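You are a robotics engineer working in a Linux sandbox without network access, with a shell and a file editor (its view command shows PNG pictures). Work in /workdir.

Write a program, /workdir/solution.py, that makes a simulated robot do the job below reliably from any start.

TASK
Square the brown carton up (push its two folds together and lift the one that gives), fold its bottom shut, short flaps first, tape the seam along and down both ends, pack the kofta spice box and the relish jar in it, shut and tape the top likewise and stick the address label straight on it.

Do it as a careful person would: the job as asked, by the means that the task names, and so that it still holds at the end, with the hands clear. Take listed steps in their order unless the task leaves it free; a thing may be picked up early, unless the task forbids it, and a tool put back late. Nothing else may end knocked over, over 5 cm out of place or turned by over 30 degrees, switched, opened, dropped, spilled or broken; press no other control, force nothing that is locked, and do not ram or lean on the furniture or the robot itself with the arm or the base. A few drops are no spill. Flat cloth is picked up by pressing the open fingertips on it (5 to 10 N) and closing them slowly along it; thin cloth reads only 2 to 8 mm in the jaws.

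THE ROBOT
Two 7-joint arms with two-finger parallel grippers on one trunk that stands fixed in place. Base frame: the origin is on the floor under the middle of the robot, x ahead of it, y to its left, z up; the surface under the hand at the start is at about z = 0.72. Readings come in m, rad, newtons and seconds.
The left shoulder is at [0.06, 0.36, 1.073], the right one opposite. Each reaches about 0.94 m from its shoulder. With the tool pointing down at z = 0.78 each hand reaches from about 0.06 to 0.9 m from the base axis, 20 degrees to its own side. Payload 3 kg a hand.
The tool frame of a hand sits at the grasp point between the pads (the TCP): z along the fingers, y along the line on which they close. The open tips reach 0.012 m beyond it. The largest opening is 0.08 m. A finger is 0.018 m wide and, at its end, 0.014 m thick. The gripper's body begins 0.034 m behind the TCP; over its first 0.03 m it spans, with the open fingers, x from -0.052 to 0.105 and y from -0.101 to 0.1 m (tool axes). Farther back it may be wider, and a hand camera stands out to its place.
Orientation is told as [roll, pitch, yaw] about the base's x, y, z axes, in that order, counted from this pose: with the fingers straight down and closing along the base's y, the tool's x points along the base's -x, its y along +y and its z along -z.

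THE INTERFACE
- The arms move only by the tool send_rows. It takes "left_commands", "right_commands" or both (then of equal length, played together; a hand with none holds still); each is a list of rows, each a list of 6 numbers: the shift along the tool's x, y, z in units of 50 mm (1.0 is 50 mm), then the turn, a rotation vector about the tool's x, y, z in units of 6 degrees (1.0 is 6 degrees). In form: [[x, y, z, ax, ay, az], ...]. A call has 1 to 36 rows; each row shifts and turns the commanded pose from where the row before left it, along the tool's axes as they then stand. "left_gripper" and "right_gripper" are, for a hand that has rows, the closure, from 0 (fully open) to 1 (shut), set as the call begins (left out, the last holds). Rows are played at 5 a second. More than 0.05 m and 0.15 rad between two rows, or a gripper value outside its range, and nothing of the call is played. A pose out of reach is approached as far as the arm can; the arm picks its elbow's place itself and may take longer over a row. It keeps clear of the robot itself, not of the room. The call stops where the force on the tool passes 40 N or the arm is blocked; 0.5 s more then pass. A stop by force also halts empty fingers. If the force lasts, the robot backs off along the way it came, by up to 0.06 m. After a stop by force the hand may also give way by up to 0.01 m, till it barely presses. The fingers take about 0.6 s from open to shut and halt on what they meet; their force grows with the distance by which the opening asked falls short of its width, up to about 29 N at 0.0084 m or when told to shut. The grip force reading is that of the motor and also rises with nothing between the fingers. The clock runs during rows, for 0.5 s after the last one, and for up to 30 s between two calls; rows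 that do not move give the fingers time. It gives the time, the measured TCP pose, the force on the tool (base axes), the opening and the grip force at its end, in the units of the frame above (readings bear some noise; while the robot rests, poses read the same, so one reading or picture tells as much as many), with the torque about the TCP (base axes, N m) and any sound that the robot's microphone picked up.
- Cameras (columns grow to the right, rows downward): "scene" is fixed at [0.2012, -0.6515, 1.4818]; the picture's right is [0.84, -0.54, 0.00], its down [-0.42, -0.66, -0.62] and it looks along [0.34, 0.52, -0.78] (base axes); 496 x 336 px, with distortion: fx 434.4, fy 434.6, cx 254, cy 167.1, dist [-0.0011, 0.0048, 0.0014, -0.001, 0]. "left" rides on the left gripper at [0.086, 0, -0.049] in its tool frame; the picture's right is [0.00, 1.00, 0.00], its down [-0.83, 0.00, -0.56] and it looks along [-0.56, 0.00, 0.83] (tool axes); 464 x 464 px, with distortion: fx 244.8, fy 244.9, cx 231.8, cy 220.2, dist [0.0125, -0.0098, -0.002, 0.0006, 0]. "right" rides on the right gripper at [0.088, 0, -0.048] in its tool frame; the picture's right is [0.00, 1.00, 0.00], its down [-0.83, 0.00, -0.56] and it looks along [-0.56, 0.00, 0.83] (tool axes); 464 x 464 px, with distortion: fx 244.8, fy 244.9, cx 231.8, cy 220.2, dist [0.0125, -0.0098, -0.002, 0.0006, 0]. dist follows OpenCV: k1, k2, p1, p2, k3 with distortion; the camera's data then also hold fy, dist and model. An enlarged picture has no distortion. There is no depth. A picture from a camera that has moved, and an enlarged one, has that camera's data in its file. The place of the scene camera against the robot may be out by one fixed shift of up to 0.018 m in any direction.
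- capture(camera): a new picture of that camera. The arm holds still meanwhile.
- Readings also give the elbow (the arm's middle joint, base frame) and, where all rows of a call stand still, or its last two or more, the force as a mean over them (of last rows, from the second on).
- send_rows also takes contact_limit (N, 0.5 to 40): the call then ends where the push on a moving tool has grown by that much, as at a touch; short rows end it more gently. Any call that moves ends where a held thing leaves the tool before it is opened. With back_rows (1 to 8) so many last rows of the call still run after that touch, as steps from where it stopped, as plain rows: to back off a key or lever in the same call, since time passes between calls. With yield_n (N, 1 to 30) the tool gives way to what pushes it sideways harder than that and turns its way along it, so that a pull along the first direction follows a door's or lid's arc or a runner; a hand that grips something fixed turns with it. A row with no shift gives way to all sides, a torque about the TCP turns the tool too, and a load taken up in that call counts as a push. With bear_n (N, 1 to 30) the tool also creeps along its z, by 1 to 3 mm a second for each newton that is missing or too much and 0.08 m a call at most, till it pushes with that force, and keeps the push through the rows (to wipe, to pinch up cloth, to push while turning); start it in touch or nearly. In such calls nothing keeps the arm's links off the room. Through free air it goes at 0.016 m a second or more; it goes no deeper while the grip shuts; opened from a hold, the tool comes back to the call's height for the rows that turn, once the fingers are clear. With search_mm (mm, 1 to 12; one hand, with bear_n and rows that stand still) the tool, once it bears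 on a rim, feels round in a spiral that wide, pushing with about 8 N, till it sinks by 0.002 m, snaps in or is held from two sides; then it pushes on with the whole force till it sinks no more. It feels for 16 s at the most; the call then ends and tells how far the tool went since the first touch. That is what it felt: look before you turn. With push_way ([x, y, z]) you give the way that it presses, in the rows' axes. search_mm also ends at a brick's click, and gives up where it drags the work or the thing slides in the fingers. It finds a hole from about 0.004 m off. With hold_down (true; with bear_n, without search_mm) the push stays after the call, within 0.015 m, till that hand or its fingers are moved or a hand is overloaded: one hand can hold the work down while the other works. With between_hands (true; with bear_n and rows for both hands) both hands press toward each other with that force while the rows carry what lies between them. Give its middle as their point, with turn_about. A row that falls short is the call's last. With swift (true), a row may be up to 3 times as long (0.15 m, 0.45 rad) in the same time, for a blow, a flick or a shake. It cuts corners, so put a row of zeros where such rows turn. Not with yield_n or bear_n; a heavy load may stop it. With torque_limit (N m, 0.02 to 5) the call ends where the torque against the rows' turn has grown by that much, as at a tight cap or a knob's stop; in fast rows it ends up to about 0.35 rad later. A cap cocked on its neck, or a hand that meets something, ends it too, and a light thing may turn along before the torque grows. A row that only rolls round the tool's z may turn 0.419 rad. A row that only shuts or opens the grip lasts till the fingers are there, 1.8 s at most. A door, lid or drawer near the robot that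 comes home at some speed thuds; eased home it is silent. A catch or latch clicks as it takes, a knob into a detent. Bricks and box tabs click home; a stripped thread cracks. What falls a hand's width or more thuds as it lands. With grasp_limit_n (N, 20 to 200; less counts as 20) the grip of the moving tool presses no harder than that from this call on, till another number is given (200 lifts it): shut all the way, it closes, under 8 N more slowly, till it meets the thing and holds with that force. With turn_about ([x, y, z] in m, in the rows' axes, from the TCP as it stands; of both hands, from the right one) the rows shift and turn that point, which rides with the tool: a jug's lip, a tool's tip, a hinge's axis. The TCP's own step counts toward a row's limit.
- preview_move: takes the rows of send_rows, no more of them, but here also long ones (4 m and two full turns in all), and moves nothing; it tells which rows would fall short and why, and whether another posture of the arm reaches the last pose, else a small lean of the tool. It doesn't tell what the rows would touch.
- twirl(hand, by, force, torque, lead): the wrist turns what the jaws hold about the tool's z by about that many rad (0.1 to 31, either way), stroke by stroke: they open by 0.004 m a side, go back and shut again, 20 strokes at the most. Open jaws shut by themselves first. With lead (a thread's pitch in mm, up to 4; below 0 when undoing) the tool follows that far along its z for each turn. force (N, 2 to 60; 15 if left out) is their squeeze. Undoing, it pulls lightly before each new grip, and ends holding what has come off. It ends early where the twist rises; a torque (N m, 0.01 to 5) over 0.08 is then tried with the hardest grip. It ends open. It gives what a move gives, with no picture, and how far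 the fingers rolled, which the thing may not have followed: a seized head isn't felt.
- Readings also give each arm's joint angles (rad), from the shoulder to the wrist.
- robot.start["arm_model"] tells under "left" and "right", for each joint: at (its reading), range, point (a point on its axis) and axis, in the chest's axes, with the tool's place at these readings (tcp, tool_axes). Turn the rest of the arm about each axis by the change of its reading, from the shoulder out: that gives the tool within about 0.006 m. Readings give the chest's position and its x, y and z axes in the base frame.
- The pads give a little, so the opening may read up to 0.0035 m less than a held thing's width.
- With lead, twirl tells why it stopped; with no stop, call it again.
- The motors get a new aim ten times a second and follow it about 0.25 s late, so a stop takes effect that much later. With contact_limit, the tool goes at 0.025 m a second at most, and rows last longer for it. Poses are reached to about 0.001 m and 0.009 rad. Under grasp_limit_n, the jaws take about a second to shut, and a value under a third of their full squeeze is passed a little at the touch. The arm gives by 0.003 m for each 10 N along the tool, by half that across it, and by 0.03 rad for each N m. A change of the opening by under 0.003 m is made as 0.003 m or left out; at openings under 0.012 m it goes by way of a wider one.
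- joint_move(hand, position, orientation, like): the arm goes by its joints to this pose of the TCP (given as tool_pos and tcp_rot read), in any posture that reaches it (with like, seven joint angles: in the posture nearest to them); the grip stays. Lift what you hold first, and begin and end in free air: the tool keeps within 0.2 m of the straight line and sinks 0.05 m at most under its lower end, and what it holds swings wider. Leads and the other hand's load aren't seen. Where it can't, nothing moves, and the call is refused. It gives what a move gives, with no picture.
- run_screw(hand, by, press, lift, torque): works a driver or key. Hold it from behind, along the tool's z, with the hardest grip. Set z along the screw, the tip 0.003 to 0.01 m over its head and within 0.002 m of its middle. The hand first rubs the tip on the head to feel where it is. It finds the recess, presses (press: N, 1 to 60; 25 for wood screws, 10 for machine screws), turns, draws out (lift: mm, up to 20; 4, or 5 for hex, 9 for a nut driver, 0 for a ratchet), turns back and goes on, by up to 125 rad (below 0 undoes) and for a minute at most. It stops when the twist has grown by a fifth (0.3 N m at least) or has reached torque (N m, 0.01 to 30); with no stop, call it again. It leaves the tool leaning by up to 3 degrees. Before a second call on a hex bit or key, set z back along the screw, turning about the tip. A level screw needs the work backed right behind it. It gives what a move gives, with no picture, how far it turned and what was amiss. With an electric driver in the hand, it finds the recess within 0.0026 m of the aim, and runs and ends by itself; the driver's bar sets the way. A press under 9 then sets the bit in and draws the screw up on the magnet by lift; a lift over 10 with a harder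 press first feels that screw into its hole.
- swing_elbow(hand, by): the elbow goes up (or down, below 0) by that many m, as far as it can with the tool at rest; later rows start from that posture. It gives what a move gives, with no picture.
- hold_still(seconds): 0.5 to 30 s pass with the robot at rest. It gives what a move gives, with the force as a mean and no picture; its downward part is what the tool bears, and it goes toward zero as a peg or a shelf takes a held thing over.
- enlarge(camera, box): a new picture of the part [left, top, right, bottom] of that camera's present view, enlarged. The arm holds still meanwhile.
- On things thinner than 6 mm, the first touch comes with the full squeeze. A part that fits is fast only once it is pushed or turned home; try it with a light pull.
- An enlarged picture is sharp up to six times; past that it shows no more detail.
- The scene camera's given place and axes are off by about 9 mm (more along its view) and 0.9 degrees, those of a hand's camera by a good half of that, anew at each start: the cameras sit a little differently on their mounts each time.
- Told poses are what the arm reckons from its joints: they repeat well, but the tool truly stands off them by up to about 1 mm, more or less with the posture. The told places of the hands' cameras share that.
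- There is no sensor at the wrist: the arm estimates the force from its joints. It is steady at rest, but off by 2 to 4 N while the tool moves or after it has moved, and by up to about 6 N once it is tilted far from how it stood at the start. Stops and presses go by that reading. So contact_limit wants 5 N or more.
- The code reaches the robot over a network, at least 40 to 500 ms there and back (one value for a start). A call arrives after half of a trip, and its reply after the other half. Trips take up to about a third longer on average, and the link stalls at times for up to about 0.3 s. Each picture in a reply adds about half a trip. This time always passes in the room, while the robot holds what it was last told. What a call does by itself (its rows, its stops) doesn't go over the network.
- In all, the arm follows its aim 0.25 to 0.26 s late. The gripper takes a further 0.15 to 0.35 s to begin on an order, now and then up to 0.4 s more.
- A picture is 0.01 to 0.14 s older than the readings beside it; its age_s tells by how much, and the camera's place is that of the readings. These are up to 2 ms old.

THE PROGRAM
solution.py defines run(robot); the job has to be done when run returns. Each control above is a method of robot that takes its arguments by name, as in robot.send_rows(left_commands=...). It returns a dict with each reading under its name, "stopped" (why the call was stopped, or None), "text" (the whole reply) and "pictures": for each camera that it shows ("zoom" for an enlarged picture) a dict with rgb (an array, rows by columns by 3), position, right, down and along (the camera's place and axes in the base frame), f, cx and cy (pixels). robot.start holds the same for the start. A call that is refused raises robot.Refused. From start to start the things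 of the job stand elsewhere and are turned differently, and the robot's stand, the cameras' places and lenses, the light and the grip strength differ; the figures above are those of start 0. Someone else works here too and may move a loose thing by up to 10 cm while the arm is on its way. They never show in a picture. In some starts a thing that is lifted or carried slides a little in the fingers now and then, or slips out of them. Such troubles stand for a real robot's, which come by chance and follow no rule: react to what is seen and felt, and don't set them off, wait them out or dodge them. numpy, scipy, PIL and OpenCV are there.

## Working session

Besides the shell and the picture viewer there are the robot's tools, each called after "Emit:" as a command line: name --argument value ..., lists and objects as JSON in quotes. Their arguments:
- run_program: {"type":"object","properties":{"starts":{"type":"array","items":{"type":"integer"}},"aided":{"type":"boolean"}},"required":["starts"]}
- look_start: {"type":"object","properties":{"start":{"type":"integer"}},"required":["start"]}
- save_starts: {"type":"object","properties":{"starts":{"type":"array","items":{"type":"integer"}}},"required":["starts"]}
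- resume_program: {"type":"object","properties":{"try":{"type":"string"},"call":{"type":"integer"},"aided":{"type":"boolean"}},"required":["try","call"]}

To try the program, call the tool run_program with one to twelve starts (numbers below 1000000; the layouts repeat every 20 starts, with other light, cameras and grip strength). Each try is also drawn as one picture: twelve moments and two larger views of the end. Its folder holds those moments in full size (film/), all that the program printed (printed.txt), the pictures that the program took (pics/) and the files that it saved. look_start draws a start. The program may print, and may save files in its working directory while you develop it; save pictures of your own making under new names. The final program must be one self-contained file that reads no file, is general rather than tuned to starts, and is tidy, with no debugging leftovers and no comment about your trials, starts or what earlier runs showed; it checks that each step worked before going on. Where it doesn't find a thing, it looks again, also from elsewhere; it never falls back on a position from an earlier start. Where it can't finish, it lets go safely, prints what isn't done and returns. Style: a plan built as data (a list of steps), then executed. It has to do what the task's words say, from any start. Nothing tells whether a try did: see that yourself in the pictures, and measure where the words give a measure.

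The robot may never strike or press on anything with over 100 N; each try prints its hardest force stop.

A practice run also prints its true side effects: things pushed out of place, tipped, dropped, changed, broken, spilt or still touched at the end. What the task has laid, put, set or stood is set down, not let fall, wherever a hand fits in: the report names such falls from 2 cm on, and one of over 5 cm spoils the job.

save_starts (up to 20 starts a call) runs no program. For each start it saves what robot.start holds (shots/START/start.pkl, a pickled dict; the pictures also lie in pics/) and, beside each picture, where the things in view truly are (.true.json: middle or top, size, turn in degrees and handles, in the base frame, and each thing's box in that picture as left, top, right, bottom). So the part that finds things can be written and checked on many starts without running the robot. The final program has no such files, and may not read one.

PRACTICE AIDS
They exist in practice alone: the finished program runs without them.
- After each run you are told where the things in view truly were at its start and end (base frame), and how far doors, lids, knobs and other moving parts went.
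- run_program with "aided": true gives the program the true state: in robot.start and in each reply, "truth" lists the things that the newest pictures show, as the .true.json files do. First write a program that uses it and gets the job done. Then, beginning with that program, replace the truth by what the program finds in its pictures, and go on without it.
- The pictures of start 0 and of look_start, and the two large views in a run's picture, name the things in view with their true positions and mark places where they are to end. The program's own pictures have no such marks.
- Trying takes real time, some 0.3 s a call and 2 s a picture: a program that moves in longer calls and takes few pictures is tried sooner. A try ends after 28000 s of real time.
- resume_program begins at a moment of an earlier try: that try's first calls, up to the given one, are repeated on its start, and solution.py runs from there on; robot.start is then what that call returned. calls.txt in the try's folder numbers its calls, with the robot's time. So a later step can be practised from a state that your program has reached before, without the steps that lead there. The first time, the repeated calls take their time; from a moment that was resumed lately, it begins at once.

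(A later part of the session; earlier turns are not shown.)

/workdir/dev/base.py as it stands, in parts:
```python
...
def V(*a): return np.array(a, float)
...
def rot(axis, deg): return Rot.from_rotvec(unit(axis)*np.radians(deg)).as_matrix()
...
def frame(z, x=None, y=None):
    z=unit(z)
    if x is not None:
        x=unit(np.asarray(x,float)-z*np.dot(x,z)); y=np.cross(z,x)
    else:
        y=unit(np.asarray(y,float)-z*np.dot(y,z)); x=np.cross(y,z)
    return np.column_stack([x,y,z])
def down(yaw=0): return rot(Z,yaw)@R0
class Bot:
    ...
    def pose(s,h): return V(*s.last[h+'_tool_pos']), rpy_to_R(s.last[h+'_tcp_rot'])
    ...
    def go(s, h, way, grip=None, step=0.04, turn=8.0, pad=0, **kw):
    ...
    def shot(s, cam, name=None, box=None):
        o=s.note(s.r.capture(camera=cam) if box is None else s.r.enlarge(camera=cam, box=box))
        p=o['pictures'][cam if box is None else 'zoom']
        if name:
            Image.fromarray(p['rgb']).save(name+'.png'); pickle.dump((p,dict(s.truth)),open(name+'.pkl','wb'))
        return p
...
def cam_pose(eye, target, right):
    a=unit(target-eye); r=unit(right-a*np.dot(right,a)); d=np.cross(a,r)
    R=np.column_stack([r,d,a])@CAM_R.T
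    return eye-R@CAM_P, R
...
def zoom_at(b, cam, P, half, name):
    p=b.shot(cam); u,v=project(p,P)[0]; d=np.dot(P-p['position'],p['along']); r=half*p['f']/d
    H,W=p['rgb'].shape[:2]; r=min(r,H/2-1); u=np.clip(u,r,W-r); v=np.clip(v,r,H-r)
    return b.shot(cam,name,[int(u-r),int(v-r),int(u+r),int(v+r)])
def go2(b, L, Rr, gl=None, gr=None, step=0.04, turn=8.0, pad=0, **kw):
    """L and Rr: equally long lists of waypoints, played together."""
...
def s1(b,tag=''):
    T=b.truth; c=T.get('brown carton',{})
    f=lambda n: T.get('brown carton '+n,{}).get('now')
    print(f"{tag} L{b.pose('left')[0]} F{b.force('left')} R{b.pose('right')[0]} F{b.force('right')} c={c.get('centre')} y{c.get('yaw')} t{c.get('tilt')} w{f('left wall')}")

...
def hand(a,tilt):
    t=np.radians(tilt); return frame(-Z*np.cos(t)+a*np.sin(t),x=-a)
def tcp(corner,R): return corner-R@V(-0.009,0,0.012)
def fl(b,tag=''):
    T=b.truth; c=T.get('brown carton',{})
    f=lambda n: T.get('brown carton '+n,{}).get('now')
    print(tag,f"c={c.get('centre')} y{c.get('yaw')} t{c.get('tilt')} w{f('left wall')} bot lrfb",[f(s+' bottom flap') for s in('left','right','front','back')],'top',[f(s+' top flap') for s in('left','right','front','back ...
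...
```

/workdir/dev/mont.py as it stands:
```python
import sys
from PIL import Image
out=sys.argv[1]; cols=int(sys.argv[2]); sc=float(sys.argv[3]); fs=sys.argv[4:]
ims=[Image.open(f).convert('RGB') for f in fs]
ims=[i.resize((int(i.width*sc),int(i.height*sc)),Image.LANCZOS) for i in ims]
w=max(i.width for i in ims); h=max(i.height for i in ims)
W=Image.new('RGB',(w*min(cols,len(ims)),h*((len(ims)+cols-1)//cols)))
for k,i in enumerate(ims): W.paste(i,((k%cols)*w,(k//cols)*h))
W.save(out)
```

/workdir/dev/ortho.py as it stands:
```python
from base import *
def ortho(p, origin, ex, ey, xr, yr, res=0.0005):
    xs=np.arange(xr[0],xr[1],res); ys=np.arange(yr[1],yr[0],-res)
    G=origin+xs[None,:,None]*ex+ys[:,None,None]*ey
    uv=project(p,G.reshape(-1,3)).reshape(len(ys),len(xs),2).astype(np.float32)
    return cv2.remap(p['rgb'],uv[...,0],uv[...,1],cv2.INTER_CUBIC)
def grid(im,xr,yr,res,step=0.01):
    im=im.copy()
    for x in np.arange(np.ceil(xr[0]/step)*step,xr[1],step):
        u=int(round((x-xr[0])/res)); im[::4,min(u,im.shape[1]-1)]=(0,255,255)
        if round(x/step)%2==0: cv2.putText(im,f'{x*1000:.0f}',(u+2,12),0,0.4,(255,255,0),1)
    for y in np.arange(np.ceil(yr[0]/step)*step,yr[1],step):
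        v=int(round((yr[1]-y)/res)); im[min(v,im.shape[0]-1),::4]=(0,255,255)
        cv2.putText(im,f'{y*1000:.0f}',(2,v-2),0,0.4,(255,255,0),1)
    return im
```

Emit:
resume_program --try "runs/012_start1" --call 31 --aided true

```text
start 1: the program ran to its end; ended at 129 s after 25 calls; force stops 0; side effects: kit tape gun is still touched; picture: runs/013_start1/film.png
truly, at the start (base frame, m): brown carton middle [0.55, -0.175, 0.722], turned -90.0 degrees; kofta spice box middle [0.508, 0.16, 0.74], turned 68.0 degrees; brown carton inside top [0.505, -0.175, 0.798], turned -90.0 degrees; relish jar middle [0.414, 0.169, 0.752], turned 52.0 degrees; address label middle [0.645, 0.08, 0.795], turned -90.0 degrees; brown carton back wall middle [0.55, -0.325, 0.731], turned to 178.0 degrees (shut 90.0, open 0.0); brown carton left wall middle [0.55, -0.14, 0.728], turned to 2.0 degrees (shut 90.0, open 0.0); brown carton back top flap middle [0.639, -0.325, 0.731], turned to 0.0 degrees (shut 90.0, open 0.0); brown carton front top flap middle [0.639, -0.175, 0.722], turned to 0.0 degrees (shut 90.0, open 0.0); brown carton left top flap middle [0.635, -0.14, 0.728], turned to 0.0 degrees (shut 90.0, open 0.0); brown carton back bottom flap middle [0.461, -0.325, 0.731], turned to 0.0 degrees (shut 90.0, open 0.0); brown carton front bottom flap middle [0.461, -0.175, 0.722], turned to 0.0 degrees (shut 90.0, open 0.0); label feeder middle [0.671, 0.08, 0.757], turned -90.0 degrees; brown carton left bottom flap middle [0.465, -0.14, 0.728], turned to 0.0 degrees (shut 90.0, open 0.0); brown carton right bottom flap middle [0.465, -0.36, 0.724], turned to -0.0 degrees (shut 90.0, open 0.0); leaflet middle [0.899, -0.25, 0.853],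 turned -90.0 degrees
truly, at the end (base frame, m): brown carton middle [0.521, -0.177, 0.722], turned -83.0 degrees; kofta spice box middle [0.508, 0.16, 0.74], turned 68.0 degrees; relish jar middle [0.414, 0.169, 0.752], turned 52.0 degrees; address label middle [0.645, 0.08, 0.795], turned -90.0 degrees; red tape gun middle [0.423, -0.141, 0.876], turned -2.0 degrees; brown carton left bottom flap middle [0.433, -0.153, 0.728], turned to 0.1 degrees (shut 90.0, open 0.0); brown carton front bottom flap middle [0.433, -0.188, 0.722], turned to 0.1 degrees (shut 90.0, open 0.0); brown carton left wall middle [0.517, -0.142, 0.728], turned to 2.0 degrees (shut 90.0, open 0.0); brown carton back bottom flap middle [0.452, -0.337, 0.731], turned to 0.0 degrees (shut 90.0, open 0.0); brown carton left top flap middle [0.601, -0.131, 0.728], turned to 0.3 degrees (shut 90.0, open 0.0); brown carton front top flap middle [0.61, -0.166, 0.722], turned to 0.0 degrees (shut 90.0, open 0.0); brown carton back wall middle [0.54, -0.326, 0.731], turned to 178.0 degrees (shut 90.0, open 0.0); label feeder middle [0.671, 0.08, 0.757], turned -90.0 degrees; brown carton back top flap middle [0.628, -0.314, 0.731], turned to 0.4 degrees (shut 90.0, open 0.0)
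truly, parts that move: brown carton back wall turns from 90 (shut) to 0 (open) degrees: 178 at the start, 178 to 178 on the way, 178 at the end; brown carton left wall turns from 90 (shut) to 0 (open) degrees: 2 at the start, 2 to 2 on the way, 2 at the end; brown carton back top flap turns from 90 (shut) to 0 (open) degrees: 0 at the start, 0 to 0.4 on the way, 0.4 at the end; brown carton front top flap turns from 90 (shut) to 0 (open) degrees: 0 at the start, 0 to 0.1 on the way, 0 at the end; brown carton left top flap turns from 90 (shut) to 0 (open) degrees: 0 at the start, 0 to 0.4 on the way, 0.3 at the end; brown carton back bottom flap turns from 90 (shut) to 0 (open) degrees: 0 at the start, 0 to 0 on the way, 0 at the end; brown carton front bottom flap turns from 90 (shut) to 0 (open) degrees: 0 at the start, 0 to 0.1 on the way, 0.1 at the end; brown carton left bottom flap turns from 90 (shut) to 0 (open) degrees: 0 at the start, 0 to 0.4 on the way, 0.1 at the end
u0 down roller [ 0.5631 -0.1362  0.7413] F [ 0.6  2.3 26. ] T [-0.83  0.55 -0.13] w 0.0221 dc [-0.    -0.     0.001] 156.0 90 []
drawn 0.070 roller [ 0.4899 -0.1374  0.7361] F [ 2.2  2.3 16. ] T [-0.69  0.7   0.18] w 0.0235 dc [-0.    -0.005  0.002] -165.0 88 []
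up roller [ 0.4712 -0.1392  0.7698] F [-1.7  1.5 -0.7] T [-0.55  0.09 -0.04] w 0.0218 dc [-0.001  0.     0.002] -87.0 88 []
u1 down roller [ 0.5573 -0.1385  0.7397] F [1.2 0.5 8.8] T [-0.87  0.73  0.07] w 0.0223 dc [-0.    -0.001  0.002] -176.0 88 []
drawn 0.070 roller [ 0.4892 -0.1389  0.7383] F [3.2 1.3 8.7] T [-0.93  0.64  0.26] w 0.0225 dc [-0.001 -0.002  0.002] -176.0 88 []
up roller [ 0.4713 -0.1385  0.7702] F [ 0.2  0.8 -0.7] T [-0.54  0.02  0.14] w 0.0218 dc [-0.001  0.     0.002] -176.0 88 []
u2 down roller [ 0.5047 -0.1371  0.741 ] F [-1.7  0.3 23. ] T [-0.86 -0.2   0.09] w 0.0221 dc [-0.001 -0.     0.002] -5.0 88 []
drawn -0.070 roller [ 0.575  -0.1362  0.7411] F [-4.3  0.6 21.5] T [-0.79 -0.17 -0.06] w 0.0221 dc [-0.001  0.     0.002] -5.0 88 []
up roller [ 0.5501 -0.1382  0.77  ] F [-1.2  0.4 -1.2] T [-0.44  0.24  0.11] w 0.0221 dc [-0.001  0.     0.002] -6.0 88 []
u3 down roller [ 0.7143 -0.1364  0.7316] F [-2.4  0.  13. ] T [-0.82 -0.23  0.06] w 0.0221 dc [-0.001  0.     0.002] -3.0 89 []
drawn 0.050 roller [ 0.6665 -0.1366  0.7309] F [ 0.9 -0.1  9.3] T [-0.61 -0.54  0.1 ] w 0.0221 dc [-0.001  0.001  0.002] -3.0 89 []
up roller [ 0.6396 -0.1382  0.7626] F [-1.1  1.7 -1.6] T [-0.43  0.28  0.08] w 0.0218 dc [-0.001  0.     0.002] -4.0 88 []
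u4 down roller [ 0.6038 -0.1377  0.7397] F [-1.   1.6  7.9] T [-0.95 -0.7   0.22] w 0.0221 dc [-0.001  0.001  0.002] -2.0 89 []
drawn 0.050 roller [ 0.5529 -0.1386  0.7384] F [1.  0.5 5.3] T [-0.7  -0.48  0.2 ] w 0.0223 dc [-0.001  0.002  0.002] -2.0 89 []
up roller [ 0.5308 -0.1389  0.7699] F [-0.5  1.7 -1. ] T [-0.53  0.35  0.08] w 0.0218 dc [-0.001  0.     0.002] -2.0 89 []
```

```bash
cd /workdir/runs; cd $(ls -d * | tail -1); pwd; python3 ../../dev/mont.py /tmp/a.png 3 0.9 u*.png
```

```text
/workdir/runs/013_start1
```

View /tmp/a.png

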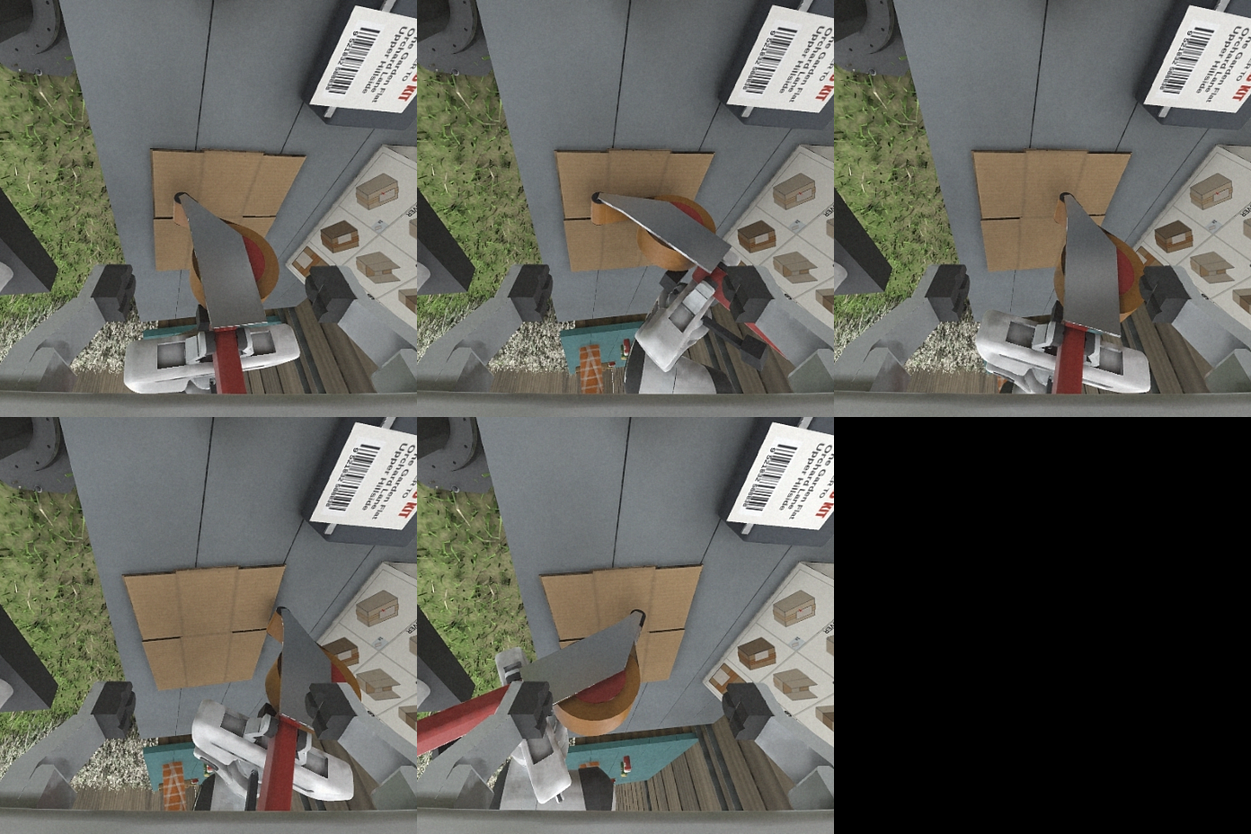

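```bash
cd /workdir/dev; cat > e8.py <<'EOF'
def run(robot):
    b=Bot(robot)
    P=V(0.45,-0.25,1.0)
    b.go('left',cam_pose(V(0.45,0.2,1.07),P+Z*0.07,X))
    for i,(yaw,g) in enumerate([(0,0.0),(90,0.0),(-90,1.0)]):
        b.go('right',(P,down(yaw)),grip=g,pad=2)
        p=zoom_at(b,'left',P+Z*0.1,0.17,f'h{i}'); pickle.dump((p,b.pose('right')),open(f'h{i}.pkl','wb'))
        p=zoom_at(b,'left',P+Z*0.02,0.075,f'f{i}'); pickle.dump((p,b.pose('right')),open(f'f{i}.pkl','wb'))
EOF
cat base.py e8.py > ../solution.py
```

```text
(no output)
```

Emit:
run_program --starts '[6]'

```text
start 6: the program ran to its end; ended at 17 s after 16 calls; force stops 0; side effects: none; picture: runs/014_start6/film.png
truly, at the start (base frame, m): brown carton middle [0.6, -0.125, 0.722], turned -90.0 degrees; kofta spice box middle [0.475, 0.192, 0.74], turned 3.0 degrees; brown carton inside top [0.555, -0.125, 0.798], turned -90.0 degrees; relish jar middle [0.496, 0.027, 0.752], turned 95.0 degrees; address label middle [0.695, 0.13, 0.795], turned -90.0 degrees; label feeder middle [0.721, 0.13, 0.757], turned -90.0 degrees; brown carton back bottom flap middle [0.511, -0.275, 0.731], turned to 0.0 degrees (shut 90.0, open 0.0); brown carton front bottom flap middle [0.511, -0.125, 0.722], turned to 0.0 degrees (shut 90.0, open 0.0); brown carton left bottom flap middle [0.515, -0.09, 0.728], turned to 0.0 degrees (shut 90.0, open 0.0); brown carton right bottom flap middle [0.515, -0.31, 0.724], turned to -0.0 degrees (shut 90.0, open 0.0); brown carton back wall middle [0.6, -0.275, 0.731], turned to 178.0 degrees (shut 90.0, open 0.0); brown carton left wall middle [0.6, -0.09, 0.728], turned to 2.0 degrees (shut 90.0, open 0.0); brown carton right wall middle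 [0.6, -0.31, 0.724], turned to 2.0 degrees (shut 90.0, open 0.0); brown carton back top flap middle [0.689, -0.275, 0.731], turned to 0.0 degrees (shut 90.0, open 0.0); brown carton left top flap middle [0.685, -0.09, 0.728], turned to 0.0 degrees (shut 90.0, open 0.0); brown carton front top flap middle [0.689, -0.125, 0.722], turned to 0.0 degrees (shut 90.0, open 0.0)
truly, at the end (base frame, m): brown carton inside top [0.555, -0.125, 0.798], turned -90.0 degrees; relish jar middle [0.496, 0.027, 0.752], turned 95.0 degrees; address label middle [0.695, 0.13, 0.795], turned -90.0 degrees; brown carton back bottom flap middle [0.511, -0.275, 0.731], turned to 0.0 degrees (shut 90.0, open 0.0); brown carton right bottom flap middle [0.515, -0.31, 0.724], turned to -0.0 degrees (shut 90.0, open 0.0); brown carton back wall middle [0.6, -0.275, 0.731], turned to 178.0 degrees (shut 90.0, open 0.0); brown carton front bottom flap middle [0.511, -0.125, 0.722], turned to 0.0 degrees (shut 90.0, open 0.0); brown carton right wall middle [0.6, -0.31, 0.724], turned to 2.0 degrees (shut 90.0, open 0.0); brown carton left bottom flap middle [0.515, -0.09, 0.728], turned to 0.0 degrees (shut 90.0, open 0.0); brown carton left wall middle [0.6, -0.09, 0.728], turned to 2.0 degrees (shut 90.0, open 0.0); brown carton back top flap middle [0.689, -0.275, 0.731], turned to 0.0 degrees (shut 90.0, open 0.0); brown carton right top flap middle [0.685, -0.31, 0.724], turned to -0.0 degrees (shut 90.0, open 0.0); brown carton front top flap middle [0.689, -0.125, 0.722], turned to 0.0 degrees (shut 90.0, open 0.0); brown carton left top flap middle [0.685, -0.09, 0.728], turned to 0.0 degrees (shut 90.0, open 0.0); red tape gun middle [0.564, -0.556, 0.749], turned 10.0 degrees
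truly, parts that move: brown carton back bottom flap turns from 90 (shut) to 0 (open) degrees: 0 at the start, 0 to 0 on the way, 0 at the end; brown carton front bottom flap turns from 90 (shut) to 0 (open) degrees: 0 at the start, 0 to 0 on the way, 0 at the end; brown carton left bottom flap turns from 90 (shut) to 0 (open) degrees: 0 at the start, 0 to 0 on the way, 0 at the end; brown carton right bottom flap turns from 90 (shut) to 0 (open) degrees: -0 at the start, -0 to -0 on the way, -0 at the end; brown carton back wall turns from 90 (shut) to 0 (open) degrees: 178 at the start, 178 to 178 on the way, 178 at the end; brown carton left wall turns from 90 (shut) to 0 (open) degrees: 2 at the start, 2 to 2 on the way, 2 at the end; brown carton right wall turns from 90 (shut) to 0 (open) degrees: 2 at the start, 2 to 2 on the way, 2 at the end; brown carton back top flap turns from 90 (shut) to 0 (open) degrees: 0 at the start, 0 to 0 on the way, 0 at the end
```

```bash
cd /workdir/dev; python3 - <<'EOF'
from ortho import *
import glob
d=sorted(glob.glob('../runs/*'))[-1]
rows=[]
for pre,xr,yr,res,stp in (('h',(-0.14,0.14),(-0.03,0.26),0.00062,0.02),('f',(-0.07,0.07),(-0.025,0.08),0.00031,0.01)):
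    ims=[]
    for i in range(3):
        p,(P,R)=pickle.load(open(f'{d}/{pre}{i}.pkl','rb'))
        ex=R[:,0] if i==0 else R[:,1]
        ims.append(grid(ortho(p,P,ex,Z,xr,yr,res),xr,yr,res,stp))
    rows.append(np.hstack(ims))
w=min(r.shape[1] for r in rows)
Image.fromarray(np.vstack([r[:,:w] for r in rows])).save('/tmp/a.png')
EOF
```

```text
(no output)
```

View /tmp/a.png

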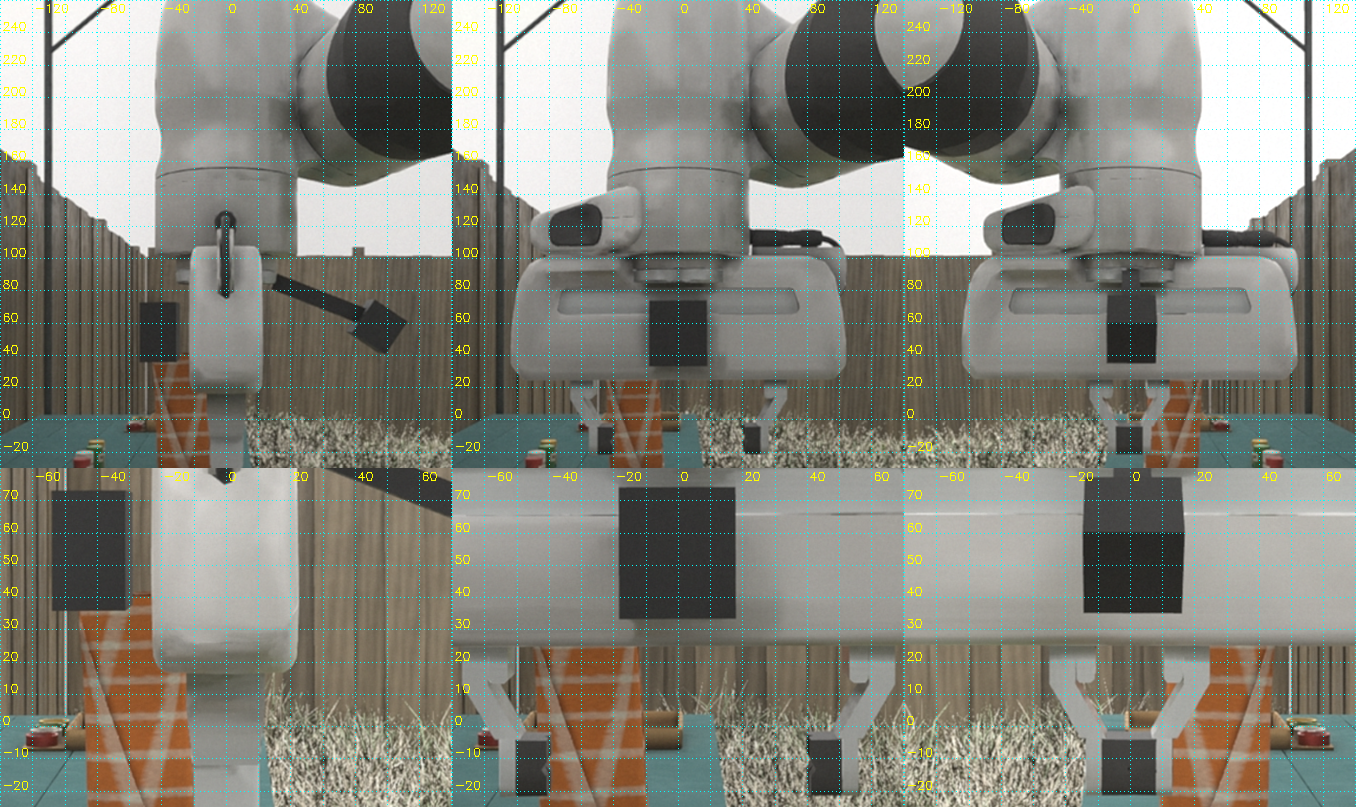

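```bash
cd /workdir/dev
cat >> base.py <<'EOF'
def square(b, top=140, log=True):
    T=b.truth
    c=V(*T['brown carton']['centre']); c[2]=0.72; a=rot(Z,T['brown carton']['yaw'])@X
    RL=hand(a,5); w=0.05
    HL=c-a*0.11+Z*0.0035; HR=c+a*0.11+Z*0.0035
    def left(th,d):
        t=np.radians(th); p=tcp(c-a*(0.1105-d)+Z*0.0025,RL)
        s=(0.059-0.0035*np.cos(t))/np.sin(t); y=-s*np.cos(t)+0.0035*np.sin(t)+0.048
        if th>45 and y-d>(HL-p)@a: p=p+a*((HL-p)@a-(y-d))
        return p,RL
    def right(th,d,dz):
        t=np.radians(th); tau=np.radians(np.interp(th,[8,25],[5,14]))
        zt=-np.sin(tau)*a-np.cos(tau)*Z; yo=np.cos(tau)*a-np.sin(tau)*Z
        C=HR+0.15*(np.cos(t)*a+np.sin(t)*Z); n=np.sin(t)*a-np.cos(t)*Z
        zo=C[2]+0.0035+dz-w*np.sin(tau)
        E=C+0.0035*n; drop=max(E[2]-zo,0)
        off=-drop*min(np.tan(tau),1/np.tan(t))
        Po=E+a*(off-d); Po[2]=zo
        return Po-0.012*zt-w/2*yo, frame(zt,y=-yo)
    pl,pr=left(2,-0.01),right(2,-0.01,0.001)
    go2(b,[(pl[0]+Z*0.05,RL),pl],[(pr[0]+Z*0.05,pr[1]),pr],gl=0.3,gr=1-w/0.08,step=0.02,pad=1)
    b.shot('left'); b.shot('right')
    go2(b,left(2,0.013),right(2,0.013,0.001),step=0.003,pad=2); s1(b,'push')
    D=lambda th: np.interp(th,[4,12,20,30,45],[0.013,0.008,0.004,0.002,0.001])
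    DZ=lambda th: np.interp(th,[60,85],[0.001,-0.004])
    last=2
    for th in (8,20,45,60,75,90):
        ts=np.linspace(last,th,6)[1:]
        go2(b,[left(t,D(t)) for t in ts],[right(t,D(t),DZ(t)) for t in ts],step=0.006,pad=2); last=th
        s1(b,f'arc {th}')
    p,R=b.cmd['left']; b.go('left',[(p-a*0.02+Z*0.05,R),(p-a*0.1+Z*0.2,R)]); s1(b,'left away')
    for th in (110,130,top,120,100,90,80):
        ts=np.linspace(last,th,6)[1:]
        b.go('right',[right(t,0,-0.004 if th>last else 0.0) for t in ts],step=0.008,pad=2); last=th
        s1(b,f'arc {th}')
        if th==top: b.shot('scene','sq_top')
    p,R=b.cmd['right']; b.go('right',(p+a*0.02+Z*0.08,R)); b.shot('scene','sq_end'); fl(b,'squared')
EOF
cat > e9.py <<'EOF'
def run(robot):
    b=Bot(robot); square(b)
EOF
cat base.py e9.py > ../solution.py
```

```text
(no output)
```

Emit:
run_program --starts '[1]' --aided true

```text
start 1: the program ran to its end; ended at 44 s after 21 calls; force stops 5, the hardest at 49 N; side effects: none; picture: runs/015_start1/film.png
truly, at the start (base frame, m): brown carton middle [0.55, -0.175, 0.722], turned -90.0 degrees; kofta spice box middle [0.508, 0.16, 0.74], turned 68.0 degrees; brown carton inside top [0.505, -0.175, 0.798], turned -90.0 degrees; relish jar middle [0.414, 0.169, 0.752], turned 52.0 degrees; address label middle [0.645, 0.08, 0.795], turned -90.0 degrees; brown carton back wall middle [0.55, -0.325, 0.731], turned to 178.0 degrees (shut 90.0, open 0.0); brown carton left wall middle [0.55, -0.14, 0.728], turned to 2.0 degrees (shut 90.0, open 0.0); brown carton back top flap middle [0.639, -0.325, 0.731], turned to 0.0 degrees (shut 90.0, open 0.0); brown carton front top flap middle [0.639, -0.175, 0.722], turned to 0.0 degrees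 (shut 90.0, open 0.0); brown carton left top flap middle [0.635, -0.14, 0.728], turned to 0.0 degrees (shut 90.0, open 0.0); brown carton back bottom flap middle [0.461, -0.325, 0.731], turned to 0.0 degrees (shut 90.0, open 0.0); brown carton front bottom flap middle [0.461, -0.175, 0.722], turned to 0.0 degrees (shut 90.0, open 0.0); label feeder middle [0.671, 0.08, 0.757], turned -90.0 degrees; brown carton left bottom flap middle [0.465, -0.14, 0.728], turned to 0.0 degrees (shut 90.0, open 0.0); brown carton right bottom flap middle [0.465, -0.36, 0.724], turned to -0.0 degrees (shut 90.0, open 0.0); leaflet middle [0.899, -0.25, 0.853], turned -90.0 degrees
truly, at the end (base frame, m): brown carton middle [0.548, -0.106, 0.722], turned -90.0 degrees; kofta spice box middle [0.508, 0.16, 0.74], turned 68.0 degrees; brown carton inside top [0.503, -0.106, 0.798], turned -90.0 degrees; relish jar middle [0.414, 0.169, 0.752], turned 52.0 degrees; address label middle [0.645, 0.08, 0.795], turned -90.0 degrees; brown carton back wall middle [0.548, -0.206, 0.837], turned to 131.9 degrees (shut 90.0, open 0.0); brown carton back top flap middle [0.637, -0.205, 0.837], turned to 0.0 degrees (shut 90.0, open 0.0); brown carton back bottom flap middle [0.46, -0.206, 0.837], turned to 0.0 degrees (shut 90.0, open 0.0); brown carton right wall middle [0.549, -0.267, 0.778], turned to 48.1 degrees (shut 90.0, open 0.0); brown carton left wall middle [0.548, -0.044, 0.781], turned to 48.1 degrees (shut 90.0, open 0.0); brown carton right top flap middle [0.634, -0.267, 0.778], turned to -0.0 degrees (shut 90.0, open 0.0); brown carton right bottom flap middle [0.464, -0.268, 0.778], turned to -0.0 degrees (shut 90.0, open 0.0); label feeder middle [0.671, 0.08, 0.757],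 turned -90.0 degrees; brown carton left top flap middle [0.632, -0.044, 0.781], turned to 0.0 degrees (shut 90.0, open 0.0); brown carton left bottom flap middle [0.463, -0.045, 0.781], turned to 0.0 degrees (shut 90.0, open 0.0); brown carton front top flap middle [0.637, -0.105, 0.722], turned to 0.3 degrees (shut 90.0, open 0.0)
truly, parts that move: brown carton back wall turns from 90 (shut) to 0 (open) degrees: 178 at the start, 76.4 to 178 on the way, 131.9 at the end; brown carton left wall turns from 90 (shut) to 0 (open) degrees: 2 at the start, 2 to 103.6 on the way, 48.1 at the end; brown carton back top flap turns from 90 (shut) to 0 (open) degrees: 0 at the start, 0 to 0 on the way, 0 at the end; brown carton front top flap turns from 90 (shut) to 0 (open) degrees: 0 at the start, 0 to 0.3 on the way, 0.3 at the end; brown carton left top flap turns from 90 (shut) to 0 (open) degrees: 0 at the start, 0 to 0 on the way, 0 at the end; brown carton back bottom flap turns from 90 (shut) to 0 (open) degrees: 0 at the start, 0 to 0 on the way, 0 at the end; brown carton front bottom flap turns from 90 (shut) to 0 (open) degrees: 0 at the start, 0 to 1.3 on the way, 1.3 at the end; brown carton left bottom flap turns from 90 (shut) to 0 (open) degrees: 0 at the start, 0 to 0 on the way, 0 at the end
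5508 -0.4034  0.7869] F[-0.1 -9.1  0.5] c=[0.549, -0.174, 0.722] y-90.0 t0 w18.1
arc 45 L[ 0.5509 -0.053   0.733 ] F[-0.4  4.9  0.9] R[ 0.5515 -0.3727  0.8413] F[-0.9 -9.3  4.1] c=[0.549, -0.173, 0.722] y-90.0 t0 w42.0
arc 60 L[ 0.5501 -0.0464  0.7331] F[1.3 3.  0.1] R[ 0.5513 -0.3409  0.8645] F[-1.  -6.2  3.9] c=[0.549, -0.168, 0.722] y-90.0 t0 w55.3
arc 75 L[ 0.5511 -0.0294  0.7364] F[-0.4  4.3  4.9] R[ 0.5514 -0.3063  0.8806] F[ -3.9 -10.9  11.5] c=[0.549, -0.164, 0.722] y-90.0 t0 w68.7
arc 90 L[ 0.5512 -0.0124  0.7353] F[0.5 6.9 5.3] R[ 0.5519 -0.2697  0.8896] F[ -7.8 -11.3  27.5] c=[0.549, -0.164, 0.722] y-90.0 t0 w83.2
left away L[0.5503 0.0847 0.9334] F[-0.8 -0.2 -0.8] R[ 0.5524 -0.2683  0.8899] F[-7.  -6.7 28.2] c=[0.55, -0.164, 0.722] y-89.0 t0 w83.8
  stopped right stopped in row 10 (right hand): the force on the tool passed its limit at 40 N (the readings are from after th
arc 110 L[0.5511 0.0847 0.9325] F[ 0.3  0.5 -1.6] R[ 0.5535 -0.2282  0.8909] F[-1.8  0.   8.8] c=[0.551, -0.151, 0.722] y-89.0 t0 w94.1
  stopped right stopped in row 4 (right hand): the force on the tool passed its limit at 48 N (the readings are from after the
arc 130 L[0.5512 0.0849 0.9325] F[-0.2 -0.1 -0.5] R[ 0.5549 -0.2152  0.8903] F[-0.4 -1.2  9.2] c=[0.552, -0.14, 0.722] y-89.0 t0 w95.6
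  stopped right stopped in row 5 (right hand): the force on the tool passed its limit at 48 N (the readings are from after the
arc 140 L[0.5513 0.0852 0.9325] F[ 0.   0.9 -1.2] R[ 0.5557 -0.1994  0.8892] F[-0.4 -1.4  5.9] c=[0.553, -0.13, 0.722] y-89.0 t0 w98.5
  stopped right stopped in row 4 (right hand): the force on the tool passed its limit at 49 N (the readings are from after the
arc 120 L[0.5514 0.0851 0.9324] F[-0.6  0.1 -0.3] R[ 0.5567 -0.1855  0.8865] F[ 1.9  0.1 10.4] c=[0.554, -0.128, 0.722] y-89.0 t0 w103.6
  stopped right stopped in row 5 (right hand): the force on the tool passed its limit at 49 N (the readings are from after the
arc 100 L[0.551  0.0845 0.9325] F[-0.6  0.4 -0.5] R[ 0.5571 -0.2001  0.8895] F[-1.1 -1.  10.2] c=[0.554, -0.124, 0.722] y-89.0 t0 w96.8
arc 90 L[0.5512 0.0847 0.9324] F[ 0.6  0.4 -0.6] R[ 0.5497 -0.2666  0.8798] F[-0.3 -0.3 -0.1] c=[0.548, -0.106, 0.722] y-90.0 t0 w48.1
arc 80 L[0.5511 0.0846 0.9324] F[ 0.7  0.4 -0.5] R[ 0.5495 -0.2906  0.8774] F[-0.8  0.7  2. ] c=[0.548, -0.106, 0.722] y-90.0 t0 w48.1
squared c=[0.548, -0.106, 0.722] y-90.0 t0 w48.1 bot lrfb [0.0, -0.0, 1.3, 0.0] top [0.0, -0.0, 0.3, 0.0] FL [ 0.3 -0.1 -1. ] FR [-0.9  0.5  0.3]
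```

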